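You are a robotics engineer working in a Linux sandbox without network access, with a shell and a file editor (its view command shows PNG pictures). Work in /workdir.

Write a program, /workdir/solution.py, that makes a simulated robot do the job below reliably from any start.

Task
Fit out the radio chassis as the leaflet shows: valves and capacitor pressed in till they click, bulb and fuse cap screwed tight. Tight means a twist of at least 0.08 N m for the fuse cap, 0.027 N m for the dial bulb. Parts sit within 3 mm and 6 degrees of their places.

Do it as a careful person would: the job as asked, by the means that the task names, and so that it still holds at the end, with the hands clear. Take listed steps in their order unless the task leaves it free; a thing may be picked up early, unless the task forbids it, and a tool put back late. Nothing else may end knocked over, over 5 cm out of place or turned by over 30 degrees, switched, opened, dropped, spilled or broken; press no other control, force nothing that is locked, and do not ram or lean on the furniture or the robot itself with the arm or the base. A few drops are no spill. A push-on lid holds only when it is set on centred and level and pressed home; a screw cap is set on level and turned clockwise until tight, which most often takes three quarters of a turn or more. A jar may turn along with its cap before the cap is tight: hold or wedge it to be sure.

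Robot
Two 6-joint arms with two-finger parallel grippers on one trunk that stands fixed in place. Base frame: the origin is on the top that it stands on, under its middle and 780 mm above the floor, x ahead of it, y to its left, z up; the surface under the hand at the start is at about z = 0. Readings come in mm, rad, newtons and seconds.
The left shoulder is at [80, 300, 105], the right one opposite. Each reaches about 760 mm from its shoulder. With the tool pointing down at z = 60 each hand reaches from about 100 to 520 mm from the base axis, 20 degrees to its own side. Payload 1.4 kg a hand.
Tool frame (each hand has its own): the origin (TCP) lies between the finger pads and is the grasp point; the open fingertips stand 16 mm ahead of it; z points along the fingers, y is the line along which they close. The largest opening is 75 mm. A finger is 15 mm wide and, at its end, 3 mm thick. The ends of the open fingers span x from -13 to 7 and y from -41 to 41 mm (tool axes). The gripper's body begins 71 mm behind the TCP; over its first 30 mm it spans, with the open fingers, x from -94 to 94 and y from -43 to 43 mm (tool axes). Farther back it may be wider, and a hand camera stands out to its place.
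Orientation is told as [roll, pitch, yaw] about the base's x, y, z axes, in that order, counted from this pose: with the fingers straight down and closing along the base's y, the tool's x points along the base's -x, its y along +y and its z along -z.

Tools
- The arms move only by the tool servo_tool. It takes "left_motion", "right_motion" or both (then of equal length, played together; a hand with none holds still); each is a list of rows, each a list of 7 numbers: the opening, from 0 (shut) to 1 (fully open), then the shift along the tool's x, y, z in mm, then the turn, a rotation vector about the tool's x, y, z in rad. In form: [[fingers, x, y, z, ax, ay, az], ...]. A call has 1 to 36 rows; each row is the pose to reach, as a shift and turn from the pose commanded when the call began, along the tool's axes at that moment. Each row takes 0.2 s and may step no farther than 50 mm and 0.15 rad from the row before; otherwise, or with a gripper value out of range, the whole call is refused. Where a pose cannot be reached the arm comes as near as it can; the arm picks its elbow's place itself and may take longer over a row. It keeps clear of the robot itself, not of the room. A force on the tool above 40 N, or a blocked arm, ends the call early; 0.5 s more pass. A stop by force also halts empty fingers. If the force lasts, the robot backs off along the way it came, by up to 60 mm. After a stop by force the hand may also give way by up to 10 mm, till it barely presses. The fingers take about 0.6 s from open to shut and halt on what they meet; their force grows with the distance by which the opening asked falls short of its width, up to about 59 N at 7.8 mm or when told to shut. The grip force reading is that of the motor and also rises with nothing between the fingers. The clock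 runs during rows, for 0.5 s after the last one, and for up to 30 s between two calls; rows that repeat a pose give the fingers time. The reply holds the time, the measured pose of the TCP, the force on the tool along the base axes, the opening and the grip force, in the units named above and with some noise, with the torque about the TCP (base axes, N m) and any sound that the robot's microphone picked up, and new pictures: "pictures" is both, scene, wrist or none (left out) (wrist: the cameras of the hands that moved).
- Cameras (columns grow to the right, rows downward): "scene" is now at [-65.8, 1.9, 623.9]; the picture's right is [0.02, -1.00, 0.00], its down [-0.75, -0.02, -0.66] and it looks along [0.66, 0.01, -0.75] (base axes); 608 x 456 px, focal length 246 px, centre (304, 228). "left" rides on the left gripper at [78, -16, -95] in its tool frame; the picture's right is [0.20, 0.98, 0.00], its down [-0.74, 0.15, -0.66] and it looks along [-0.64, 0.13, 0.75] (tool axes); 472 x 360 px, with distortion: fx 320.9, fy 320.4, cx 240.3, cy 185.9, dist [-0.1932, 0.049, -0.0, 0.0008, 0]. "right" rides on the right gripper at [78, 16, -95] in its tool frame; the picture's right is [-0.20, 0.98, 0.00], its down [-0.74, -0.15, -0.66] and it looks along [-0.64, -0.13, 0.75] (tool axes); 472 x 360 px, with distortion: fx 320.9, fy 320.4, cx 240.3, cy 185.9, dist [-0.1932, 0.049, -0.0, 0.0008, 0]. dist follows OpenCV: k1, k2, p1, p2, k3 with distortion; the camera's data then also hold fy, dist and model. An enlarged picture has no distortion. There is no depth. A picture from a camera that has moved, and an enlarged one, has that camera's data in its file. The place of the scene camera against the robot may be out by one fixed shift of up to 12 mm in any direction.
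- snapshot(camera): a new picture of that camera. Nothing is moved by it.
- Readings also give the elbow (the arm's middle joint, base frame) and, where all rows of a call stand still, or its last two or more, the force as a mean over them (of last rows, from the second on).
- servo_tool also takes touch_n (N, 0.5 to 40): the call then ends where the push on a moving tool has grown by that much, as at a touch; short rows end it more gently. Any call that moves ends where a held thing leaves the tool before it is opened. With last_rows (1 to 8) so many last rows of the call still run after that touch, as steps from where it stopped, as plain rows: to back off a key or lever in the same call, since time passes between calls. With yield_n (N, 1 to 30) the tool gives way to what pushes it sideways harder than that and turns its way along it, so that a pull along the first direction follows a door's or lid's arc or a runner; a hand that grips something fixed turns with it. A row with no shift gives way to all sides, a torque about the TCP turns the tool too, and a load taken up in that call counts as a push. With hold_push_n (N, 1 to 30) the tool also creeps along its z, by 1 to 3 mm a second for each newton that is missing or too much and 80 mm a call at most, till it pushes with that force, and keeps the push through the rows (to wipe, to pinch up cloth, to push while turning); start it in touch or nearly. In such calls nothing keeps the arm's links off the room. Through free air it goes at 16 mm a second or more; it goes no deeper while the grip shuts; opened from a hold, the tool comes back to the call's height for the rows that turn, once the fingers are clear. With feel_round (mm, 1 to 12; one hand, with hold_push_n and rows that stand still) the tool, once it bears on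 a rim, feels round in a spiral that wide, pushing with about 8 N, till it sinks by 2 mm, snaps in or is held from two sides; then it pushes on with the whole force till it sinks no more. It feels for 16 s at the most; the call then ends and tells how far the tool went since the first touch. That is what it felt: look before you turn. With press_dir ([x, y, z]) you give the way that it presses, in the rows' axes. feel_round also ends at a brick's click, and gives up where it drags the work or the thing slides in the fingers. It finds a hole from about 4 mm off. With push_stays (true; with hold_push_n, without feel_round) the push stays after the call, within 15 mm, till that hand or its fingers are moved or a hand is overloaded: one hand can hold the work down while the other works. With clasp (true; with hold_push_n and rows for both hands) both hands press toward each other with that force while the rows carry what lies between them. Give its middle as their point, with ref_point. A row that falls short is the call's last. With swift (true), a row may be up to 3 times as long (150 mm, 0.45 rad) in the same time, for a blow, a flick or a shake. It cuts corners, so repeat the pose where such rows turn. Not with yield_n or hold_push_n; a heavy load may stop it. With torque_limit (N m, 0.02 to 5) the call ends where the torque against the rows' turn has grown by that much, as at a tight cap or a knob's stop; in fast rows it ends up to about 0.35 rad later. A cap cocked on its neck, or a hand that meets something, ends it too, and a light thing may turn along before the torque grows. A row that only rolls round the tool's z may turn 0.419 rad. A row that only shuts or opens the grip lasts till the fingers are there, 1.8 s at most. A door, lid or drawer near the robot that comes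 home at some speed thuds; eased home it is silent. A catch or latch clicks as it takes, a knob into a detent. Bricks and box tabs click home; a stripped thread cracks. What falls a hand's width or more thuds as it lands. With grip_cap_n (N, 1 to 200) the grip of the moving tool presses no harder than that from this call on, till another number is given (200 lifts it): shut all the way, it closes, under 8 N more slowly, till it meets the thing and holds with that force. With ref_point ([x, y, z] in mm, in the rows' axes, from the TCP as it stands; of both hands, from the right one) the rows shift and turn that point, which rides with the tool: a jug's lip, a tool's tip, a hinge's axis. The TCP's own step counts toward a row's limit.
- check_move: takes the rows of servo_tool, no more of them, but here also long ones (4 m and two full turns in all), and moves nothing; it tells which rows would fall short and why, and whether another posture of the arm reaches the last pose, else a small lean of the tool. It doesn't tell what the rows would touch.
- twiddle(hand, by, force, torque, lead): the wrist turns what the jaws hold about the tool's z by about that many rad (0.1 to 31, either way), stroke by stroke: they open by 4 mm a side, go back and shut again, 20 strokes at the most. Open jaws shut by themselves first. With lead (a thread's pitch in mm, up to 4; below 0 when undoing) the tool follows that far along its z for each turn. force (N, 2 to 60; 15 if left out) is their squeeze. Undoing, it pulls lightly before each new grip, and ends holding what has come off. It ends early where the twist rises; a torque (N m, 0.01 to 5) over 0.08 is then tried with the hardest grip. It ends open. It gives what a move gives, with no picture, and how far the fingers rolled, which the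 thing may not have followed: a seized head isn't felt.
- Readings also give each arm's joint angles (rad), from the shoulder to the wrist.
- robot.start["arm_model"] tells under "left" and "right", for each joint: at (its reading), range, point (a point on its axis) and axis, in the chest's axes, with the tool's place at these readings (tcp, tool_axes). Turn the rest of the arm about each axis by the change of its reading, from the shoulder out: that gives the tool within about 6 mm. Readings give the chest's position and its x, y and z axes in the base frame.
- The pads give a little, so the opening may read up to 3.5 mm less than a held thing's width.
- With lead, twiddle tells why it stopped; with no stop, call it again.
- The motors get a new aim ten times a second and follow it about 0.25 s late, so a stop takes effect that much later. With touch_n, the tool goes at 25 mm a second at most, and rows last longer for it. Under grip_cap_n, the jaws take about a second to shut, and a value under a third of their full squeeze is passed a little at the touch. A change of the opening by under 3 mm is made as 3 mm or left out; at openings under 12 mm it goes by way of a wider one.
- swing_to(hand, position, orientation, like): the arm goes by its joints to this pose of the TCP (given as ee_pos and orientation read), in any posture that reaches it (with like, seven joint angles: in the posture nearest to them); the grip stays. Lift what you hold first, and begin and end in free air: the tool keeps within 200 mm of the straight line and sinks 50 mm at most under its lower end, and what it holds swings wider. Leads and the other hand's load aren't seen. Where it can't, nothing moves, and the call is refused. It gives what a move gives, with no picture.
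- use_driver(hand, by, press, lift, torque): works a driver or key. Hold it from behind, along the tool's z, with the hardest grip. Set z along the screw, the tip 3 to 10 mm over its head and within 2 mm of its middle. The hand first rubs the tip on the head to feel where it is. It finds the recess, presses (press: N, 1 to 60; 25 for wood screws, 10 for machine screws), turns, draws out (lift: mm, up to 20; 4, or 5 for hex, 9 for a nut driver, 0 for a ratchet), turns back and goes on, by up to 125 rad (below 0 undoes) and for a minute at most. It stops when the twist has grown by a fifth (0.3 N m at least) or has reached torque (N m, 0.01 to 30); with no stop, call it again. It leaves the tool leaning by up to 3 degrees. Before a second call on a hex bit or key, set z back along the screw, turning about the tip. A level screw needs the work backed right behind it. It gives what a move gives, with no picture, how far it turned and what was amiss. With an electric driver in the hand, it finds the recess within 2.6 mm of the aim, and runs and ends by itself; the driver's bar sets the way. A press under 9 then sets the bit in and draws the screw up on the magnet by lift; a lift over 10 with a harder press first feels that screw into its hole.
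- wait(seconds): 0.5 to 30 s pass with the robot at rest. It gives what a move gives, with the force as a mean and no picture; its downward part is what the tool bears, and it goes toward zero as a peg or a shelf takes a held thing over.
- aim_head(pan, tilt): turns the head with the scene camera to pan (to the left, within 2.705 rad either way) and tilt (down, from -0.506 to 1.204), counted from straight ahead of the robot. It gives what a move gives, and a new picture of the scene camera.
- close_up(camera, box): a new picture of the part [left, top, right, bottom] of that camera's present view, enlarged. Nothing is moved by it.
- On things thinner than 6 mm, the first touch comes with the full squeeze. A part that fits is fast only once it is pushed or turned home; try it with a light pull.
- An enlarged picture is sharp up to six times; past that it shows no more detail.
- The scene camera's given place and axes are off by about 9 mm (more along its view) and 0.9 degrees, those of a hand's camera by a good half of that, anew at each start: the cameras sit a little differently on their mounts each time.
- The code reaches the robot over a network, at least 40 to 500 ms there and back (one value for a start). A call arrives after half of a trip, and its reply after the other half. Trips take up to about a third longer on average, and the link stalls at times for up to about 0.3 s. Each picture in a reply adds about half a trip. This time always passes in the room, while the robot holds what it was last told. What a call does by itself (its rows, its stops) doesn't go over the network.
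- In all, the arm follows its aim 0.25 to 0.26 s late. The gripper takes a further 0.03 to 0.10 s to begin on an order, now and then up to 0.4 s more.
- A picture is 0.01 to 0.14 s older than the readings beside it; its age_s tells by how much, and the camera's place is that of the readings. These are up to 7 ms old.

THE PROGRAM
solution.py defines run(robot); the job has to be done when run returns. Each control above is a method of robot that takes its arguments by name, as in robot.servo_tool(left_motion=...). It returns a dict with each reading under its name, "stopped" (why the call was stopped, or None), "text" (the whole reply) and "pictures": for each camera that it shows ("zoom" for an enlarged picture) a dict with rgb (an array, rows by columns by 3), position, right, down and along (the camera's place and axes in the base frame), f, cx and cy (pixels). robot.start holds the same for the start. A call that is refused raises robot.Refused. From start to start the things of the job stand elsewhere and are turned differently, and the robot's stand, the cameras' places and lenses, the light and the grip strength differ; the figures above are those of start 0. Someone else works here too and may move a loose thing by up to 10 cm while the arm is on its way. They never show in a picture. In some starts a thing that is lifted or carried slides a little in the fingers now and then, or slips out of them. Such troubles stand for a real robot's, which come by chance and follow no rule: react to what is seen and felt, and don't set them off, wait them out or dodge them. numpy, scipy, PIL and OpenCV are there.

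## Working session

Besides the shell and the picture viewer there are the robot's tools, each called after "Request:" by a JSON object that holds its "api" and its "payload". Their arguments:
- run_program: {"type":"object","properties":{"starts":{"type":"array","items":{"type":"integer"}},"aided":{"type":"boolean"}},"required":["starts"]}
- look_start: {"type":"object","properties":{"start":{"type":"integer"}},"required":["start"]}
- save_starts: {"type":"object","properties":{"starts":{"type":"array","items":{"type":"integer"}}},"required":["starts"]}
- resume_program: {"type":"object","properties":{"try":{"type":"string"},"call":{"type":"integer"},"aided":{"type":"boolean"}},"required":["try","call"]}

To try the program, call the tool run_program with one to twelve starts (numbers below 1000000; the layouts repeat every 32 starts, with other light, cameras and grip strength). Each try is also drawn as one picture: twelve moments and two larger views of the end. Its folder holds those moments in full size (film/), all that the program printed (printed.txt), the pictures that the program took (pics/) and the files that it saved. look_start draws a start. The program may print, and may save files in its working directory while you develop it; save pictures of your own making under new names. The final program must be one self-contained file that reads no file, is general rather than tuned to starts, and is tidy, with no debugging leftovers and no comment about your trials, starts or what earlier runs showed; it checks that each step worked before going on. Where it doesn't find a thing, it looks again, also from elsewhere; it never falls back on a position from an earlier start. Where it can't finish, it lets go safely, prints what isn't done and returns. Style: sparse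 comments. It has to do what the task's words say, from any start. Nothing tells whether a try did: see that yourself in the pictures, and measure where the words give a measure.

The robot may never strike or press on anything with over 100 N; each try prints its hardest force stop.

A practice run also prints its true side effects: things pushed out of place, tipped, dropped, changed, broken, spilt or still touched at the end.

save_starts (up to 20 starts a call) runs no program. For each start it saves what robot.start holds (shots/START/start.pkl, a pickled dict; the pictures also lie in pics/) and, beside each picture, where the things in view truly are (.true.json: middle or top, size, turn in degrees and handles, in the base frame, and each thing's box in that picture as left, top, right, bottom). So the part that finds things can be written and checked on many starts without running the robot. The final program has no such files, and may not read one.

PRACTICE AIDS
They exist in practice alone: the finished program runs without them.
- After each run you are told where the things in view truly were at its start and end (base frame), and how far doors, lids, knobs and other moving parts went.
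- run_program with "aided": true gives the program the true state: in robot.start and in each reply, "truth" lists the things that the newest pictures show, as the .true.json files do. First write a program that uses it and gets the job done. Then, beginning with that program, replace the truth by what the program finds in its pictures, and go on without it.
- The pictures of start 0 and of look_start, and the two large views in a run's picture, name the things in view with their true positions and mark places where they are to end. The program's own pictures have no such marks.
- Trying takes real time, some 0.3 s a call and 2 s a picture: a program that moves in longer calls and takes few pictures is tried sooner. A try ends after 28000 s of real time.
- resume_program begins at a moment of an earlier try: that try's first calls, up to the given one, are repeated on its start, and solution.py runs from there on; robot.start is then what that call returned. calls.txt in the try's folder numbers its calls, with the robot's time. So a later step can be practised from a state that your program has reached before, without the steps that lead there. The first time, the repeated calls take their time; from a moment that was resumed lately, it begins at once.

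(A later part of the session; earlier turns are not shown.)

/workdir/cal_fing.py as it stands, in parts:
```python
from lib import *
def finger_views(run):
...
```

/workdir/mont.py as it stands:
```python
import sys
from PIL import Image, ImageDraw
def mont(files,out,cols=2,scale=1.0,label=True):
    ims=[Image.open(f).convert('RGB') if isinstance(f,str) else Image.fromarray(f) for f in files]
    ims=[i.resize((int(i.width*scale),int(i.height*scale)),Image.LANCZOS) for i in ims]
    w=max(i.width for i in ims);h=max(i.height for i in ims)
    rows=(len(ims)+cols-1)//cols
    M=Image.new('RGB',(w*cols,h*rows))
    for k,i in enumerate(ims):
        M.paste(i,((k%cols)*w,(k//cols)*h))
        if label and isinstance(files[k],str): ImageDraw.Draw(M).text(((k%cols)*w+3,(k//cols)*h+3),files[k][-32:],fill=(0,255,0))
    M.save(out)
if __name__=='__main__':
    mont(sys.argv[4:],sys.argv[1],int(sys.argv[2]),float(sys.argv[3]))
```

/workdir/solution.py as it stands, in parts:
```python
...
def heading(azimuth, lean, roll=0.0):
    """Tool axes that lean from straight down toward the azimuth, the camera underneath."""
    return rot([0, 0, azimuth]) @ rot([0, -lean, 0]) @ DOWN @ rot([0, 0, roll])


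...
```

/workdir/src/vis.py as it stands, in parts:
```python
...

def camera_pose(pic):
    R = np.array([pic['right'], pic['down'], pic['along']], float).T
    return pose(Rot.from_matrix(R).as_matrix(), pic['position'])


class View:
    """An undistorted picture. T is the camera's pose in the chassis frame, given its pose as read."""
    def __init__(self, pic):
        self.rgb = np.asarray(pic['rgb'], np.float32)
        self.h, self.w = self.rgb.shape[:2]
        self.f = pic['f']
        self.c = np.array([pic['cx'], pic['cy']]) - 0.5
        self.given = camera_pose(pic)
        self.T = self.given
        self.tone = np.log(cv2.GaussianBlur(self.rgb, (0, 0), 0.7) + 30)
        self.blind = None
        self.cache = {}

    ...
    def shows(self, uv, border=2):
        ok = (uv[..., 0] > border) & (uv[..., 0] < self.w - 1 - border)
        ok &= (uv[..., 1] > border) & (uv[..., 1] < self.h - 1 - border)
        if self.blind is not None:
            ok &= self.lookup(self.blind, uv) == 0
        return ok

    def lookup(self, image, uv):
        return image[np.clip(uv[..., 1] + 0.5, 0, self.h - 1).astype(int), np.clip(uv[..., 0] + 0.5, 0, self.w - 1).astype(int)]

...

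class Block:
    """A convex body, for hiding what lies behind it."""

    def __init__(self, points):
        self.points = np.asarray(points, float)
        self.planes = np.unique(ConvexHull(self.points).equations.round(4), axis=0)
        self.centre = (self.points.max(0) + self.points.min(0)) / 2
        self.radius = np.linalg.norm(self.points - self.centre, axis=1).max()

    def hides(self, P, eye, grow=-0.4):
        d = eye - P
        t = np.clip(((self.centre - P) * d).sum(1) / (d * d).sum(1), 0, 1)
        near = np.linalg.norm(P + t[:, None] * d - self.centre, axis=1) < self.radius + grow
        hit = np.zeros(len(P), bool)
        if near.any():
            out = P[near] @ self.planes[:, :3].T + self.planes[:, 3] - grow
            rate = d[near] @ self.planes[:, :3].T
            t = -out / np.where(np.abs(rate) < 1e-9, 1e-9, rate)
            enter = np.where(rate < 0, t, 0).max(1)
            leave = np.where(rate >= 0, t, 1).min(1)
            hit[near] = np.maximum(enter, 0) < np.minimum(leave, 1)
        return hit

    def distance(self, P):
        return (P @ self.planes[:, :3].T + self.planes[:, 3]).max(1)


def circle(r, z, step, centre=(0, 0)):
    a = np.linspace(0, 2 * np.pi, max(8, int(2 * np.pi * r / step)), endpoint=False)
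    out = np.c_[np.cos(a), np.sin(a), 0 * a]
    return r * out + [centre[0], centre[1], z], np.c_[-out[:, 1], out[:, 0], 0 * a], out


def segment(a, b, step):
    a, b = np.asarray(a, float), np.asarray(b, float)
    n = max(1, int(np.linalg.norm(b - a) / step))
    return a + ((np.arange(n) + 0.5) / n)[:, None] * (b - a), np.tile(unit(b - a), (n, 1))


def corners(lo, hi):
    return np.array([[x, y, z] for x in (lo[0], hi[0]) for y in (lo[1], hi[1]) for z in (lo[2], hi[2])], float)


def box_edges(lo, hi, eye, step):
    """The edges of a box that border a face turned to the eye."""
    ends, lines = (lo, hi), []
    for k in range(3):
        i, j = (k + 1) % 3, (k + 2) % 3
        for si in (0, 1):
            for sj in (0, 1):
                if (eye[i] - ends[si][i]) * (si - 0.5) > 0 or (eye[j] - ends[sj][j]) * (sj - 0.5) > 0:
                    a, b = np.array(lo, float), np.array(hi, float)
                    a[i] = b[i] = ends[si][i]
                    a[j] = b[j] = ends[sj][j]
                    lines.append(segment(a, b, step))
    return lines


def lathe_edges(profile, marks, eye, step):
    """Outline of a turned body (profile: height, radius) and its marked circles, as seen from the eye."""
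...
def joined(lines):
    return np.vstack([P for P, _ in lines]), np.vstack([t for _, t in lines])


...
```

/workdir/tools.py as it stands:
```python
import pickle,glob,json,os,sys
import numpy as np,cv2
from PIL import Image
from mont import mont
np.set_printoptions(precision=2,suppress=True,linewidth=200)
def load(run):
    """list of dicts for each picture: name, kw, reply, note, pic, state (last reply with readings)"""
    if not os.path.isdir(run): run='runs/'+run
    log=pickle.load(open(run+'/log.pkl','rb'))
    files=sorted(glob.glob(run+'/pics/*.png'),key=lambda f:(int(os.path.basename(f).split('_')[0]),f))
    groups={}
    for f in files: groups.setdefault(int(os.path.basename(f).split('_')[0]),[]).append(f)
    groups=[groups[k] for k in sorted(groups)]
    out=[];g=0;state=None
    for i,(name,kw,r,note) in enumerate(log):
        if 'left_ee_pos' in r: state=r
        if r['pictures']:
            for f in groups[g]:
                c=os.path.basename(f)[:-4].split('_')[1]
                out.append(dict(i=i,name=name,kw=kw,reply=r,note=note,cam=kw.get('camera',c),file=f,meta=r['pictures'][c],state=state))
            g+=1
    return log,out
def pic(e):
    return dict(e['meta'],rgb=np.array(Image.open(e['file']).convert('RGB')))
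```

```bash
cd /workdir && cp -r src src_old && sed -i 's#/workdir/src/%s.py#/workdir/src_old/%s.py#' lib.py && mv lib.py lib_old.py && sed -i 's/from lib import/from lib_old import/' cal_fing.py && python3 - <<'E'
import pickle
for s in range(0,16,3):
    d=pickle.load(open('shots/%d/start.pkl'%s,'rb'));print(d['chest position'],d['chest axes'],d['arm_model']['left']['point'][:2],d['pictures']['scene']['position'],d['left_ee_pos'],d['right_ee_pos'])
E
cat > src/kin.py <<'E'
"""Fits out the radio chassis: finds each part, stands it up if need be, and sets it in its socket."""
import cv2
import numpy as np
from scipy.spatial import ConvexHull
from scipy.spatial.transform import Rotation as Rot

cv2.setNumThreads(1)

# ---------------------------------------------------------------- geometry

UP = np.array([0.0, 0.0, 1.0])
DOWN = np.diag([-1.0, 1.0, -1.0])


def unit(v):
    v = np.asarray(v, float)
    return v / np.maximum(np.linalg.norm(v, axis=-1, keepdims=True), 1e-12)


def rot(v):
    return Rot.from_rotvec(v).as_matrix()


def about(axis, angle):
    """Turns about the x, y or z axis, as 4 x 4 matrices."""
    T = np.zeros(np.shape(angle) + (4, 4)) + np.eye(4)
    i, j = (axis + 1) % 3, (axis + 2) % 3
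    T[..., i, i] = T[..., j, j] = np.cos(angle)
    T[..., j, i] = np.sin(angle)
    T[..., i, j] = -np.sin(angle)
    return T


def pose(R, p):
    T = np.eye(4)
    T[:3, :3], T[:3, 3] = R, p
    return T


def shift(p):
    T = np.zeros(np.shape(p)[:-1] + (4, 4)) + np.eye(4)
    T[..., :3, 3] = p
    return T


def inv(T):
    return np.linalg.inv(T)


def apply(T, P):
    P = np.asarray(P, float)
    return P @ np.swapaxes(T[..., :3, :3], -1, -2) + (T[..., None, :3, 3] if T.ndim > 2 and P.ndim > 1 else T[..., :3, 3])


def shifted(x):
    return pose(rot(x[3:6]), x[:3])


def twist_of(T):
    return np.r_[T[:3, 3], Rot.from_matrix(T[:3, :3]).as_rotvec()]


def between(A, B, share):
    return A @ shifted(share * twist_of(inv(A) @ B))


def angle_between(a, b):
    return np.arccos(np.clip((unit(a) * unit(b)).sum(-1), -1, 1))


def turn_to(a, b):
    """The least turn that takes direction a to b."""
    return pose(rot(unit(np.cross(a, b)) * angle_between(a, b)), [0, 0, 0])


def corners(lo, hi):
    return np.array([[x, y, z] for x in (lo[0], hi[0]) for y in (lo[1], hi[1]) for z in (lo[2], hi[2])], float)


def heading(azimuth, lean, roll=0.0):
    """Tool axes that lean from straight down toward the azimuth, the camera underneath."""
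    return rot([0, 0, azimuth]) @ rot([0, -lean, 0]) @ DOWN @ rot([0, 0, roll])


class Block:
    """A convex body, for hiding what lies behind it."""

    def __init__(self, points):
        hull = ConvexHull(points)
        self.points = hull.points[hull.vertices]
        self.planes = np.unique(hull.equations.round(4), axis=0)
        self.centre = (self.points.max(0) + self.points.min(0)) / 2
        self.radius = np.linalg.norm(self.points - self.centre, axis=1).max()

    def hides(self, P, eye, grow):
        d = eye - P
        t = np.clip(((self.centre - P) * d).sum(1) / (d * d).sum(1), 0, 1)
        near = np.linalg.norm(P + t[:, None] * d - self.centre, axis=1) < self.radius + grow
        hit = np.zeros(len(P), bool)
        if near.any():
            out = P[near] @ self.planes[:, :3].T + self.planes[:, 3] - grow
            rate = d[near] @ self.planes[:, :3].T
            t = -out / np.where(np.abs(rate) < 1e-9, 1e-9, rate)
            enter = np.where(rate < 0, t, 0).max(1)
            leave = np.where(rate >= 0, t, 1).min(1)
            hit[near] = np.maximum(enter, 0) < np.minimum(leave, 1)
        return hit


class Solid:
    """A box, or with two half sizes a cylinder, to keep clear of."""

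    def __init__(self, T, half):
        self.T, self.back, self.half = T, inv(T), np.array(half, float)
        self.span = np.abs(T[:3, :3]) @ self.half[[0, -2, -1]]

    def distance(self, P):
        Q = np.abs(apply(self.back, P))
        if len(self.half) == 2:
            Q = np.stack([np.hypot(Q[..., 0], Q[..., 1]), Q[..., 2]], -1)
        d = Q - self.half
        return np.sqrt((np.maximum(d, 0) ** 2).sum(-1)) + np.minimum(d.max(-1), 0)


def box_solid(lo, hi, T=np.eye(4)):
    return Solid(T @ shift((np.array(lo) + hi) / 2), (np.array(hi) - lo) / 2)


def rod_solid(a, b, radius):
    return Solid(shift((a + b) / 2) @ turn_to(UP, b - a + 1e-6), [radius, np.linalg.norm(b - a) / 2])


def clearance(P, radii, solids, enough=12.0):
    """For each set of balls, the least gap to any solid."""
    gap = np.full(len(P), float(enough))
    if not len(P):
        return gap
    lo, hi = (P - radii[:, None]).min(1) - enough, (P + radii[:, None]).max(1) + enough
    for solid in solids:
        centre = solid.T[:3, 3]
        near = np.all((lo < centre + solid.span) & (hi > centre - solid.span), 1) & (gap > -8)
        if near.any():
            gap[near] = np.minimum(gap[near], (solid.distance(P[near]) - radii).min(1))
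    return gap

E
python3 - <<'E'
s=open('/workdir/src_old/vis.py').read()
a=s.index('def camera_pose');b=s.index('class Block');c=s.index('def circle');d=s.index('def corners');e=s.index('def box_edges')
s='\n# ---------------------------------------------------------------- pictures\n\n'+s[a:b]+s[c:d]+s[e:]
s=s.replace("self.blind = None\n","self.covers = []\n").replace("""        if self.blind is not None:
            ok &= self.lookup(self.blind, uv) == 0
""","")
open('/workdir/src/vis.py','w').write(s)
E
cat > src/model.py <<'E'


# ---------------------------------------------------------------- the kit, in the chassis frame (mm)

PLATE = 54.0
BOARD = 9.0
# x, y, outer radius, inner radius, height
TUBES = {
    'bulb': (-7.55, -146.0, 7.45, 5.0, 9.6),
    'fuse': (45.7, -135.95, 10.0, 6.4, 19.7),
    'large valve': (40.65, 43.25, 20.3, 16.75, 8.5),
    'capacitor': (40.65, -18.2, 18.85, 15.15, 8.5),
    'red valve': (40.65, -77.6, 17.35, 13.65, 8.5),
    'left': (-39.8, 125.8, 14.8, 11.25, 8.5),
    'middle': (-39.8, 13.05, 14.8, 11.25, 8.5),
    'right': (-39.8, -99.7, 14.8, 11.25, 8.5),
}
FRAMES = {'silver coil': (-39.8, 69.4, 15.5, 13.4, 8.45), 'copper coil': (-39.8, -43.3, 15.5, 13.4, 8.45)}
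SOCKETS = {**TUBES, **FRAMES}
BODY = ([-80, -162, BOARD], [80, 162, PLATE])
CORE = ([23.2, 88.85, PLATE], [58.4, 153.7, PLATE + 51.5])
WINDING = ([11, 100, PLATE + 6], [71, 143, PLATE + 46])
KNOBS = [([-94, y - 12, 24], [-80, y + 12, 50]) for y in (-135, 135)]
CHASSIS = [Block(corners(*box)) for box in [BODY, CORE, WINDING] + KNOBS]
BOARD_BOX = ([-115, -375, 0], [115, 375, BOARD])


def chassis_edges(eye, step):
    lines = []
    for x, y, outer, inner, h in TUBES.values():
        lines += [circle(r, PLATE + h, step, (x, y))[:2] for r in (outer, inner)]
        P, tangent, out = circle(outer, PLATE, step, (x, y))
        near = out @ (eye - [x, y, 0]) > outer
        lines.append((P[near], tangent[near]))
        P, tangent, _ = circle(inner, PLATE, step, (x, y))
        mouth = P + (eye - P) * h / max(eye[2] - PLATE, 1)
        clear = np.hypot(mouth[:, 0] - x, mouth[:, 1] - y) < inner - 0.5
        lines.append((P[clear], tangent[clear]))
    for x, y, outer, inner, h in FRAMES.values():
        lines += box_edges([x - outer, y - outer, PLATE], [x + outer, y + outer, PLATE + h], eye, step)
        rim = corners([x - inner, y - inner, PLATE + h], [x + inner, y + inner, PLATE + h])[[0, 2, 6, 4, 0]]
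        lines += [segment(a, b, step) for a, b in zip(rim, rim[1:])]
    rim = corners([-79.2, -162, PLATE], [79.2, 162, PLATE])[[0, 2, 6, 4, 0]]
    lines += [segment(a, b, 2 * step) for a, b in zip(rim, rim[1:])]
    lines += [circle(2.2, PLATE + 1.1, step, (-73.2, y))[:2] for y in np.linspace(-154, 154, 6)]
    lines += box_edges(*CORE, eye, 1.5 * step)
    P, tangent = joined(lines)
    seen = ~(CHASSIS[1].hides(P, eye, -1) | CHASSIS[2].hides(P, eye, 1))
    return P[seen], tangent[seen]


class Kind:
    """A kind of part: its outline as (height, radius), the circles that show on it, and where to grip it."""

    def __init__(self, name, outline, marks, grips, core=None, square=False):
        self.name, self.outline, self.marks, self.grips, self.square = name, outline, marks, grips, square
        self.length, self.radius = outline[-1][0], max(r for _, r in outline)
        self.core = []
        if core:
            low, high, disc, stem = core
            self.core = [(low, 0), (low, disc), (low + 0.6, disc), (low + 0.6, stem),
                         (high - 0.6, stem), (high - 0.6, disc), (high, disc), (high, 0)]
        r = self.radius
        self.box = ([-r, -r, 0], [r, r, self.length])
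        rings = [circle(r, z, r / 2)[0] for z, r in outline if r > 0]
        self.block = Block(corners(*self.box) if square else np.vstack(rings))
        self.middle = shift([0, 0, self.length / 2])

    def width(self, height):
        return 2 * np.interp(height, *np.array(self.outline).T)

    def contour(self, eye, step):
        if self.square:
            dot = [circle(4.5, self.length, step)[:2]] if eye[2] > self.length else []
            return joined(box_edges(*self.box, eye, step) + dot)
        lines = lathe_edges(self.outline, self.marks, eye, step)
        if self.core:
            lines += lathe_edges(self.core, [self.core[2][0], self.core[5][0]], eye, step)
        return joined(lines)

    def solid(self, T):
        return Solid(T @ self.middle, [self.radius] * (1 + self.square) + [self.length / 2])

    def balls(self):
        radius = self.radius * (1.3 if self.square else 1.05)
        heights = np.linspace(0.7 * radius, self.length - 0.7 * radius, 5)
        return heights[:, None] * UP, np.full(5, radius)


SMALL = Kind('small valve', [(0, 0), (0, 9.8), (1.4, 10.7), (20, 10.7), (20.1, 10.55), (53, 10.5), (59.1, 8), (62, 2.3), (62, 0)],
             [20], [42, 34], core=(23.4, 45.6, 8.1, 5.4))
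LARGE = Kind('large valve', [(0, 0), (0, 15.6), (1.2, 16.4), (19.6, 16.4), (19.7, 14.5), (23.9, 15.15), (54.7, 19.5),
                             (74.1, 14.05), (83.8, 13.5), (91, 4.05), (91, 0)], [19.6], [54], core=(22.7, 74.3, 11.8, 8.1))
RED = Kind('red valve', [(0, 0), (0, 13.15), (19.6, 13.15), (25.1, 13.45), (47.1, 15.8), (67.4, 11.55), (79, 4), (79, 0)],
           [0, 19.6, 79], [47])
CAPACITOR = Kind('capacitor', [(0, 0), (0, 13.85), (1.7, 14.85), (49.6, 15), (55.9, 15.05), (66.6, 14.6), (68, 12.2), (68, 0)],
                 [49.6, 55.9, 68], [48, 38])
BULB = Kind('bulb', [(0, 0), (0, 3.7), (1.4, 4.7), (11.8, 4.9), (16.9, 7.8), (28.5, 7.7), (31.7, 5.7), (34, 3.8), (34, 0)],
            [11.8], [24])
FUSE = Kind('fuse', [(0, 0), (0, 6.35), (6.6, 6.45), (29, 6.45), (36, 6.35), (36, 0)], [0, 6.6, 29, 36], [30])
CAP = Kind('fuse cap', [(0, 0), (0, 10.4), (0, 13.35), (30, 13.35), (30, 0)], [0, 30], [20])
CAN = Kind('screening can', [(0, 0), (0, 16.75), (12.3, 16.85), (54.4, 16.85), (67.7, 16.7), (70, 15.05), (70, 4.85), (70, 0)],
           [0, 12.3, 54.4, 67.7, 70], [48, 38])
COPPER, SILVER = (Kind(name, [(0, 0), (0, 13), (56, 13), (56, 0)], [], [44, 36], square=True) for name in ('copper coil', 'silver coil'))
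KINDS = [BULB, FUSE, CAP, LARGE, CAPACITOR, RED, SMALL, CAN, COPPER, SILVER]

# ---------------------------------------------------------------- the hand, in the tool frame

FULL = 75.0
TIP = 16.8
FINGER_OUTLINE = np.array([[-39, 1.4, -23.5], [-5, -0.2, 14.9], [6.5, 0.3, 17], [7.65, 2.6, 16.5], [8, 7.4, -11], [8.1, 23.8, -50.5]])
FINGER = [Block([[-5, 0, 15], [6.5, 0, 17], [7.6, 2.6, 16.5], [-5, 2.6, 15], [8, 0.5, -11], [8, 7.4, -11], [-28, 1, -11], [-28, 6, -11]]),
          Block([[8, 0.5, -11], [8, 7.4, -11], [-28, 1, -11], [-28, 6, -11], [9, 2, -60], [9, 25, -60], [8.1, 24, -50],
                 [-80, 2, -60], [-80, 25, -60]])]
PALM = Block(corners([-94, -45, -101], [12, 45, -60]))


def finger_edges(opening):
    def contour(eye, step):
        sides = [(FINGER_OUTLINE + [0, opening / 2, 0]) * [1, s, 1] for s in (1, -1)]
        return joined([segment(a, b, step) for side in sides for a, b in zip(side, side[1:])])
    return contour


def finger_balls():
    balls = []
    for z in (TIP - 0.5, 12, 7, 1, -5, -11, -19, -28, -38, -48, -58):
        back = max(-5.5 - 1.2 * (TIP - z), -86)
        thick = np.interp(-z, [-TIP, 11, 50], [2.6, 7.4, 24])
        margin = np.interp(-z, [-TIP, 0, 50], [0.5, 1.0, 4.0])
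        for x in np.linspace(back, 7.6, 3 + int((7.6 - back) / (9 if z > -12 else 22))):
            balls += [[x, 0.5 + margin, z, margin], [x, thick, z, margin]]
    return np.array(balls)


FINGER_BALLS = finger_balls()
PALM_BALLS = np.array([[x, y, -80, 18] for x in (-80, -42, -4) for y in (-34, 0, 34)] + [[-44, 0, z, 40] for z in (-115, -150)]
                      + [[x, 0, -104, 16] for x in (25, 50)], float)


def hand_balls(opening, side):
    fingers = [(FINGER_BALLS + [0, opening / 2, 0, 0]) * [1, s, 1, 1] for s in (1, -1)]
    balls = np.vstack(fingers + [PALM_BALLS, [78, -16 * side, -95, 24]])
    return balls[:, :3], balls[:, 3]


def hand_covers(T, opening):
    return [(block, T @ np.diag([1, s, 1, 1]) @ shift([0, opening / 2, 0])) for block in FINGER for s in (1, -1)] + [(PALM, T)]
E
cat > src/arm.py <<'E'


# ---------------------------------------------------------------- the arms

JOINTS = [0, 1, 3, 4, 5, 6]
LINKS = np.array([[20, 0, 0], [0, 0, 264.0], [-60, 0, 245.0], [0, 0, 74.05], [44.05, 0, 166.33]])
LINK_MASS = np.array([1.47, 0.98, 0.47, 0.4, 0.75])
# shift and turn of the foot, joint offsets, give per N m, shift and turn of the camera
CAL_SPREAD = np.r_[[12] * 3, 0.004, 0.004, 0.02, [0.02] * 3, [0.06] * 3, 1e-4, 0.001, 0.002, 0.004, 0.004, 1e-4, [7] * 3, [0.008] * 3]
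CAL_USUAL = np.r_[np.zeros(12), 0, 0.0005, 0.0015, 0.003, 0.003, 0, np.zeros(6)]


def frames(q):
    """Shoulder, elbow, wrist pitch, wrist yaw and tool for joint angles q, from the arm's foot."""
    q = np.moveaxis(np.asarray(q, float), -1, 0)
    found = [about(2, q[0]) @ shift(LINKS[0])]
    for angle, link in zip(q[1:4], LINKS[1:4]):
        found.append(found[-1] @ about(1, angle) @ shift(link))
    return found + [found[-1] @ about(0, q[4]) @ about(2, q[5]) @ shift(LINKS[4])]


def angles_for(T):
    """Inverse of frames; beyond reach the elbow comes out straight."""
    wrist = apply(T, -LINKS[4])
    yaw = np.arctan2(wrist[..., 1], wrist[..., 0])
    M = about(2, -yaw) @ T
    pitch = np.arctan2(M[..., 0, 2], M[..., 2, 2]) % (2 * np.pi)
    r = np.hypot(wrist[..., 0], wrist[..., 1]) - LINKS[0, 0] - LINKS[3, 2] * np.sin(pitch)
    z = wrist[..., 2] - LINKS[3, 2] * np.cos(pitch)
    upper, fore = np.linalg.norm(LINKS[1:3], axis=1)
    bend = np.arccos(np.clip((r * r + z * z - upper ** 2 - fore ** 2) / (2 * upper * fore), -1, 1))
    shoulder = np.arctan2(r, z) - np.arctan2(fore * np.sin(bend), upper + fore * np.cos(bend))
    elbow = bend - np.arctan2(LINKS[2, 0], LINKS[2, 2])
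    return np.stack([yaw, shoulder, elbow, pitch - shoulder - elbow, -np.arcsin(np.clip(M[..., 1, 2], -1, 1)),
                     np.arctan2(M[..., 1, 0], M[..., 1, 1])], -1)


def gravity_load(q):
    F = frames(q)
    points = np.array([np.zeros(3)] + [f[:3, 3] for f in F[:4]] + [F[3][:3, 3]])
    axes = np.array([UP] + [F[0][:3, 1]] * 3 + [F[3][:3, 0], F[4][:3, 2]])
    centres = np.vstack([(points[1:4] + points[2:5]) / 2, apply(F[4], [[-44, 0, -131], [-44, 0, -90]])])
    lever = centres[None] - points[:, None]
    moment = axes[:, None, 1] * lever[..., 0] - axes[:, None, 0] * lever[..., 1]
    return (moment * np.triu(np.ones((6, 5)), -1)) @ LINK_MASS * 9.81e-3


class Arm:
    """One arm, with the model that maps its readings to where the hand truly is."""

    def __init__(self, robot, hand):
        self.robot, self.hand = robot, hand
        self.side = side = 1 if hand == 'left' else -1
        start, model = robot.start, robot.start['arm_model'][hand]
        chest = pose(np.array(start['chest axes']).T, start['chest position'])
        self.root = chest @ shift([*model['point'][0][:2], model['point'][1][2]])
        ends = (np.array(model['range'])[JOINTS].T - [0, 0, 0, 0, np.pi / 2, 0]) * [-side, 1, 1, 1, -side, -side]
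        self.lo, self.hi = np.maximum(ends.min(0), [-1.9, -0.9, 0.45, -9, -1.35, -9]), np.minimum(ends.max(0), [1.9, 9, 2.8, 9, 1.35, 9])
        self.reply = start
        self.grip = 1.0
        self.stand = np.eye(4)
        self.cal = CAL_USUAL.copy()
        self.sightings = []
        self.finger_sighting = None
        self.mount = inv(self.read) @ camera_pose(start['pictures'][hand])

    def reading(self, name):
        return self.reply[self.hand + '_' + name]

    @property
    def opening(self):
        return self.reading('opening')

    @property
    def read(self):
        return pose(Rot.from_euler('xyz', self.reading('orientation')).as_matrix() @ DOWN, self.reading('ee_pos'))

    @property
    def motors(self):
        return angles_for(inv(self.root) @ self.read)

    @property
    def foot(self):
        return self.stand @ self.root @ shifted(self.cal[:6])

    @property
    def lens(self):
        return self.mount @ shifted(self.cal[18:])

    def slack(self, q):
        return self.cal[6:12] + self.cal[12:18] * gravity_load(q)

    @property
    def q(self):
        return self.motors + self.slack(self.motors)

    @property
    def T(self):
        return self.tool_at(self.q)

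    def tool_at(self, q):
        return self.foot @ frames(q)[4]

    def joints_for(self, T):
        return angles_for(inv(self.foot) @ T)

    def room(self, q):
        """How far the joints are from their nearest stop."""
        q = q - self.slack(np.array([0, 0.5, 1.3, 1.0, 0, 0]))
        return np.minimum(q - self.lo, self.hi - q).min(-1)

    def reading_for(self, q):
        return self.root @ frames(q - self.slack(q - self.slack(q)))[4]

    def calibrate(self):
        def misfit(cal):
            foot, lens = self.stand @ self.root @ shifted(cal[:6]), self.mount @ shifted(cal[18:])
            tools = frames(motors + cal[6:12] + cal[12:18] * loads)[4]
            errors = np.array(backs) @ foot @ tools @ lens
            errors = np.c_[errors[:, :3, 3], Rot.from_matrix(errors[:, :3, :3]).as_rotvec()]
            found = [np.einsum('kij,kj->ki', weights, errors).ravel(), (cal - CAL_USUAL) / CAL_SPREAD]
            if self.finger_sighting:
                found.append(self.finger_sighting[1] @ twist_of(self.finger_sighting[0] @ lens))
            return np.concatenate(found)

        motors, loads, backs, weights = (np.array(column) for column in zip(*self.sightings))
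        count = 6 * len(motors)
        for _ in range(3):
            r = misfit(self.cal)
            J = np.array([(misfit(self.cal + 1e-3 * s) - r) / 1e-3 for s in np.diag(CAL_SPREAD)]).T
            w = np.r_[np.repeat(1 / (1 + (r[:count].reshape(-1, 6) ** 2).sum(1) / 40), 6), np.ones(len(r) - count)]
            self.cal = self.cal - CAL_SPREAD * np.linalg.solve((J * w[:, None]).T @ J, J.T @ (w * r))

    def add_sighting(self, view, information):
        self.sightings.append((view.motors, gravity_load(view.motors), inv(view.T), whitener(information, 0.4, 0.0015)))
        self.calibrate()

    def look(self, box=(0, 0, 472, 360)):
        view = View(self.robot.close_up(camera=self.hand, box=[float(b) for b in box])['pictures']['zoom'])
        view.motors = angles_for(inv(self.root) @ view.given @ inv(self.mount))
        view.tool = self.tool_at(view.motors + self.slack(view.motors))
        view.T = view.tool @ self.lens
        view.covers = hand_covers(view.tool, self.opening)
        return view

    def look_at(self, points):
        return self.look(box_round(apply(inv(self.T @ self.lens), points), 300, (240, 186), (472, 360)))

    def send(self, rows, **options):
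        rows = [[float(v) for v in row] for row in rows]
        self.reply = self.robot.servo_tool(**{self.hand + '_motion': rows}, **options)
        return self.reply

    def follow(self, path, step=40.0, turn=0.13, **options):
        """Runs through the joint angles in turn, by straight lines between them."""
        dense = [self.q]
        for q in path:
            dense += list(np.linspace(dense[-1], q, int(np.abs(q - dense[-1]).max() / 0.02) + 2)[1:])
        poses = frames(dense)[4]
        gaps = inv(poses[:-1]) @ poses[1:]
        effort = np.maximum(np.linalg.norm(gaps[:, :3, 3], axis=1) / step, Rot.from_matrix(gaps[:, :3, :3]).magnitude() / turn)
        way = np.r_[0, np.cumsum(effort + 1e-6)]
        marks = np.linspace(0, way[-1], int(way[-1] * 1.1) + 2)[1:]
        if len(marks) > 2:
            marks = np.r_[0.4 * marks[0], marks[:-1], marks[-1] - 0.3 * marks[0], marks[-1]]
        goals = [self.reading_for(np.array([np.interp(m, way, column) for column in np.array(dense).T])) for m in marks]
        for chunk in np.array_split(np.arange(len(goals)), (len(goals) + 17) // 18):
            back = inv(self.read)
            if self.send([[self.grip, *twist_of(back @ goals[k])] for k in chunk], **options)['stopped']:
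                return False
        return True

    def glide(self, *goals, step=15.0, **options):
        """Takes the tool along straight lines."""
        poses = [self.T]
        for T in goals:
            poses += [between(poses[-1], T, share) for share in np.linspace(0, 1, 7)[1:]]
        return self.follow(self.joints_for(np.array(poses[1:])), step, 0.1, **options)

    def settle(self, T, within=0.5, point=(0, 0, 0)):
        for _ in range(3):
            now = self.T
            if np.linalg.norm(apply(now, point) - apply(T, point)) < within and np.linalg.norm(twist_of(inv(now) @ T)[3:]) < 0.012:
                return
            self.glide(T)

    def open_to(self, opening, rows=2, **options):
        self.grip = float(np.clip(opening / FULL, 0, 1))
        return self.send([[self.grip, 0, 0, 0, 0, 0, 0]] * rows, **options)

    def row_axis(self, direction):
        """A true direction, in the axes that the rows are told in."""
        return [float(v) for v in unit((inv(self.read) @ self.reading_for(self.joints_for(shift(8 * unit(direction)) @ self.T)))[:3, 3])]

    def balls(self, q, opening):
        """Centres and radii of balls that cover the hand and forearm at each of the joint angles."""
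        F = [self.foot @ f for f in frames(q)]
        points, radii = hand_balls(opening, self.side)
        elbow, pitch, yaw = (f[:, None, :3, 3] for f in F[1:4])
        links = [elbow + s * (pitch - elbow) for s in (0, 0.25, 0.5, 0.75, 1)] + [yaw]
        return np.concatenate([apply(F[4], points)] + links, 1), np.r_[radii, [48] * 6]

    def solids(self):
        F = [self.foot @ f for f in frames(self.q)]
        points = [f[:3, 3] for f in F[:4]]
        return [rod_solid(a - 30 * unit(b - a), b + 30 * unit(b - a), 55) for a, b in zip(points, points[1:])] + [
            box_solid([-100, -70, -200], [100, 70, 25], F[4])]
E
cat >> src/vis.py <<'E'


def whitener(information, slip, wobble):
    return inv(np.linalg.cholesky(inv(information) + np.diag([slip] * 3 + [wobble] * 3) ** 2))


def box_round(Pc, f, centre, size):
    """The box of a camera's picture that holds these points (camera frame), with a border."""
    uv = centre + f * Pc[:, :2] / np.maximum(Pc[:, 2:], 10)
    half = np.maximum(np.ptp(uv, axis=0) * 0.55 + 6, 0.085 * np.array(size))
    half = min((half / size).max(), 0.5) * np.array(size)
    middle = np.clip((uv.max(0) + uv.min(0)) / 2, half, size - half)
    return [float(v) for v in np.r_[middle - half, middle + half]]
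E
cat > lib.py <<'E'
from tools import *
for _f in ('kin','vis','model','arm'): exec(open('/workdir/src/%s.py'%_f).read())
E
python3 - <<'E'
from lib import *
log,P=load('006_start0')
s=pickle.load(open('shots/0/start.pkl','rb'))
class R: start=s
np.set_printoptions(precision=4)
for h in ('left','right'):
    A=Arm(R,h);print(A.lo,A.hi,A.mount[:3,3]);E=[]
    for l in log:
        if 'left_ee_pos' in l[2]:
            A.reply=l[2];q=(np.array(A.reading('joint angles'))[JOINTS]-[0,0,0,0,np.pi/2,0])*[-A.side,1,1,1,-A.side,-A.side]
            E.append(np.r_[A.motors-q,np.abs(A.root@frames(A.motors)[4]-A.read).max()])
    print(np.mean(E,0),np.std(E,0))
print(len(hand_balls(30,1)[0]))
E
```

```text
[0.0, 0.1, 105.1] [[1.0, 0.0, 0.0], [0.0, 1.0, 0.0], [0.0, 0.0, 1.0]] [[60.0, 300.0, -40.9], [80.0, 299.9, 0.0]] [-65.8   1.9 623.9] [398.8, 297.2, 120.3] [397.6, -297.8, 130.9]
[-0.0, -0.1, 105.1] [[1.0, 0.0, 0.0], [0.0, 1.0, 0.0], [0.0, 0.0, 1.0]] [[60.0, 300.0, -40.9], [80.0, 299.9, 0.0]] [-73.9  10.5 614.8] [398.8, 297.2, 131.4] [398.2, -298.0, 131.0]
[0.0, 0.1, 104.8] [[1.0, 0.0, 0.0], [0.0, 1.0, 0.0], [0.0, 0.0, 1.0]] [[60.0, 300.0, -40.9], [80.0, 299.9, 0.0]] [-73.7   5.5 614.5] [399.3, 297.5, 125.3] [399.4, -297.7, 130.7]
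[0.0, 0.1, 104.9] [[1.0, 0.0, 0.0], [0.0, 1.0, 0.0], [0.0, 0.0, 1.0]] [[60.0, 300.0, -40.9], [80.0, 299.9, 0.0]] [-72.   -4.4 616.2] [399.0, 297.7, 126.6] [398.5, -297.3, 130.7]
[0.0, -0.1, 104.9] [[1.0, 0.0, 0.0], [0.0, 1.0, 0.0], [0.0, 0.0, 1.0]] [[60.0, 300.0, -40.9], [80.0, 299.9, 0.0]] [-76.7  12.4 612.1] [396.6, 297.5, 133.0] [398.1, -297.8, 130.9]
[0.1, 0.1, 105.1] [[1.0, 0.0, 0.0], [0.0, 1.0, 0.0], [0.0, 0.0, 1.0]] [[60.0, 300.0, -40.9], [80.0, 299.9, 0.0]] [-86.6  -8.1 602.6] [399.5, 296.9, 115.2] [400.0, -297.8, 130.7]
[-1.9    -0.9     0.45   -1.5359 -1.35   -2.0595] [1.9    2.0595 2.8    1.5359 1.35   2.0595] [ 78.2916 -15.9568 -94.314 ]
[-0.0008 -0.0003 -0.0003  0.0003 -0.0008 -0.0005  0.    ] [0.001  0.0011 0.0012 0.0012 0.0012 0.0009 0.    ]
[-1.9    -0.9     0.45   -1.5359 -1.35   -2.0595] [1.9    2.0595 2.8    1.5359 1.35   2.0595] [ 77.6302  15.5186 -94.7236]
[-0.0002  0.0002 -0.0003 -0.0002 -0.0003 -0.0003  0.    ] [0.001  0.001  0.0009 0.0011 0.0017 0.001  0.    ]
278
```

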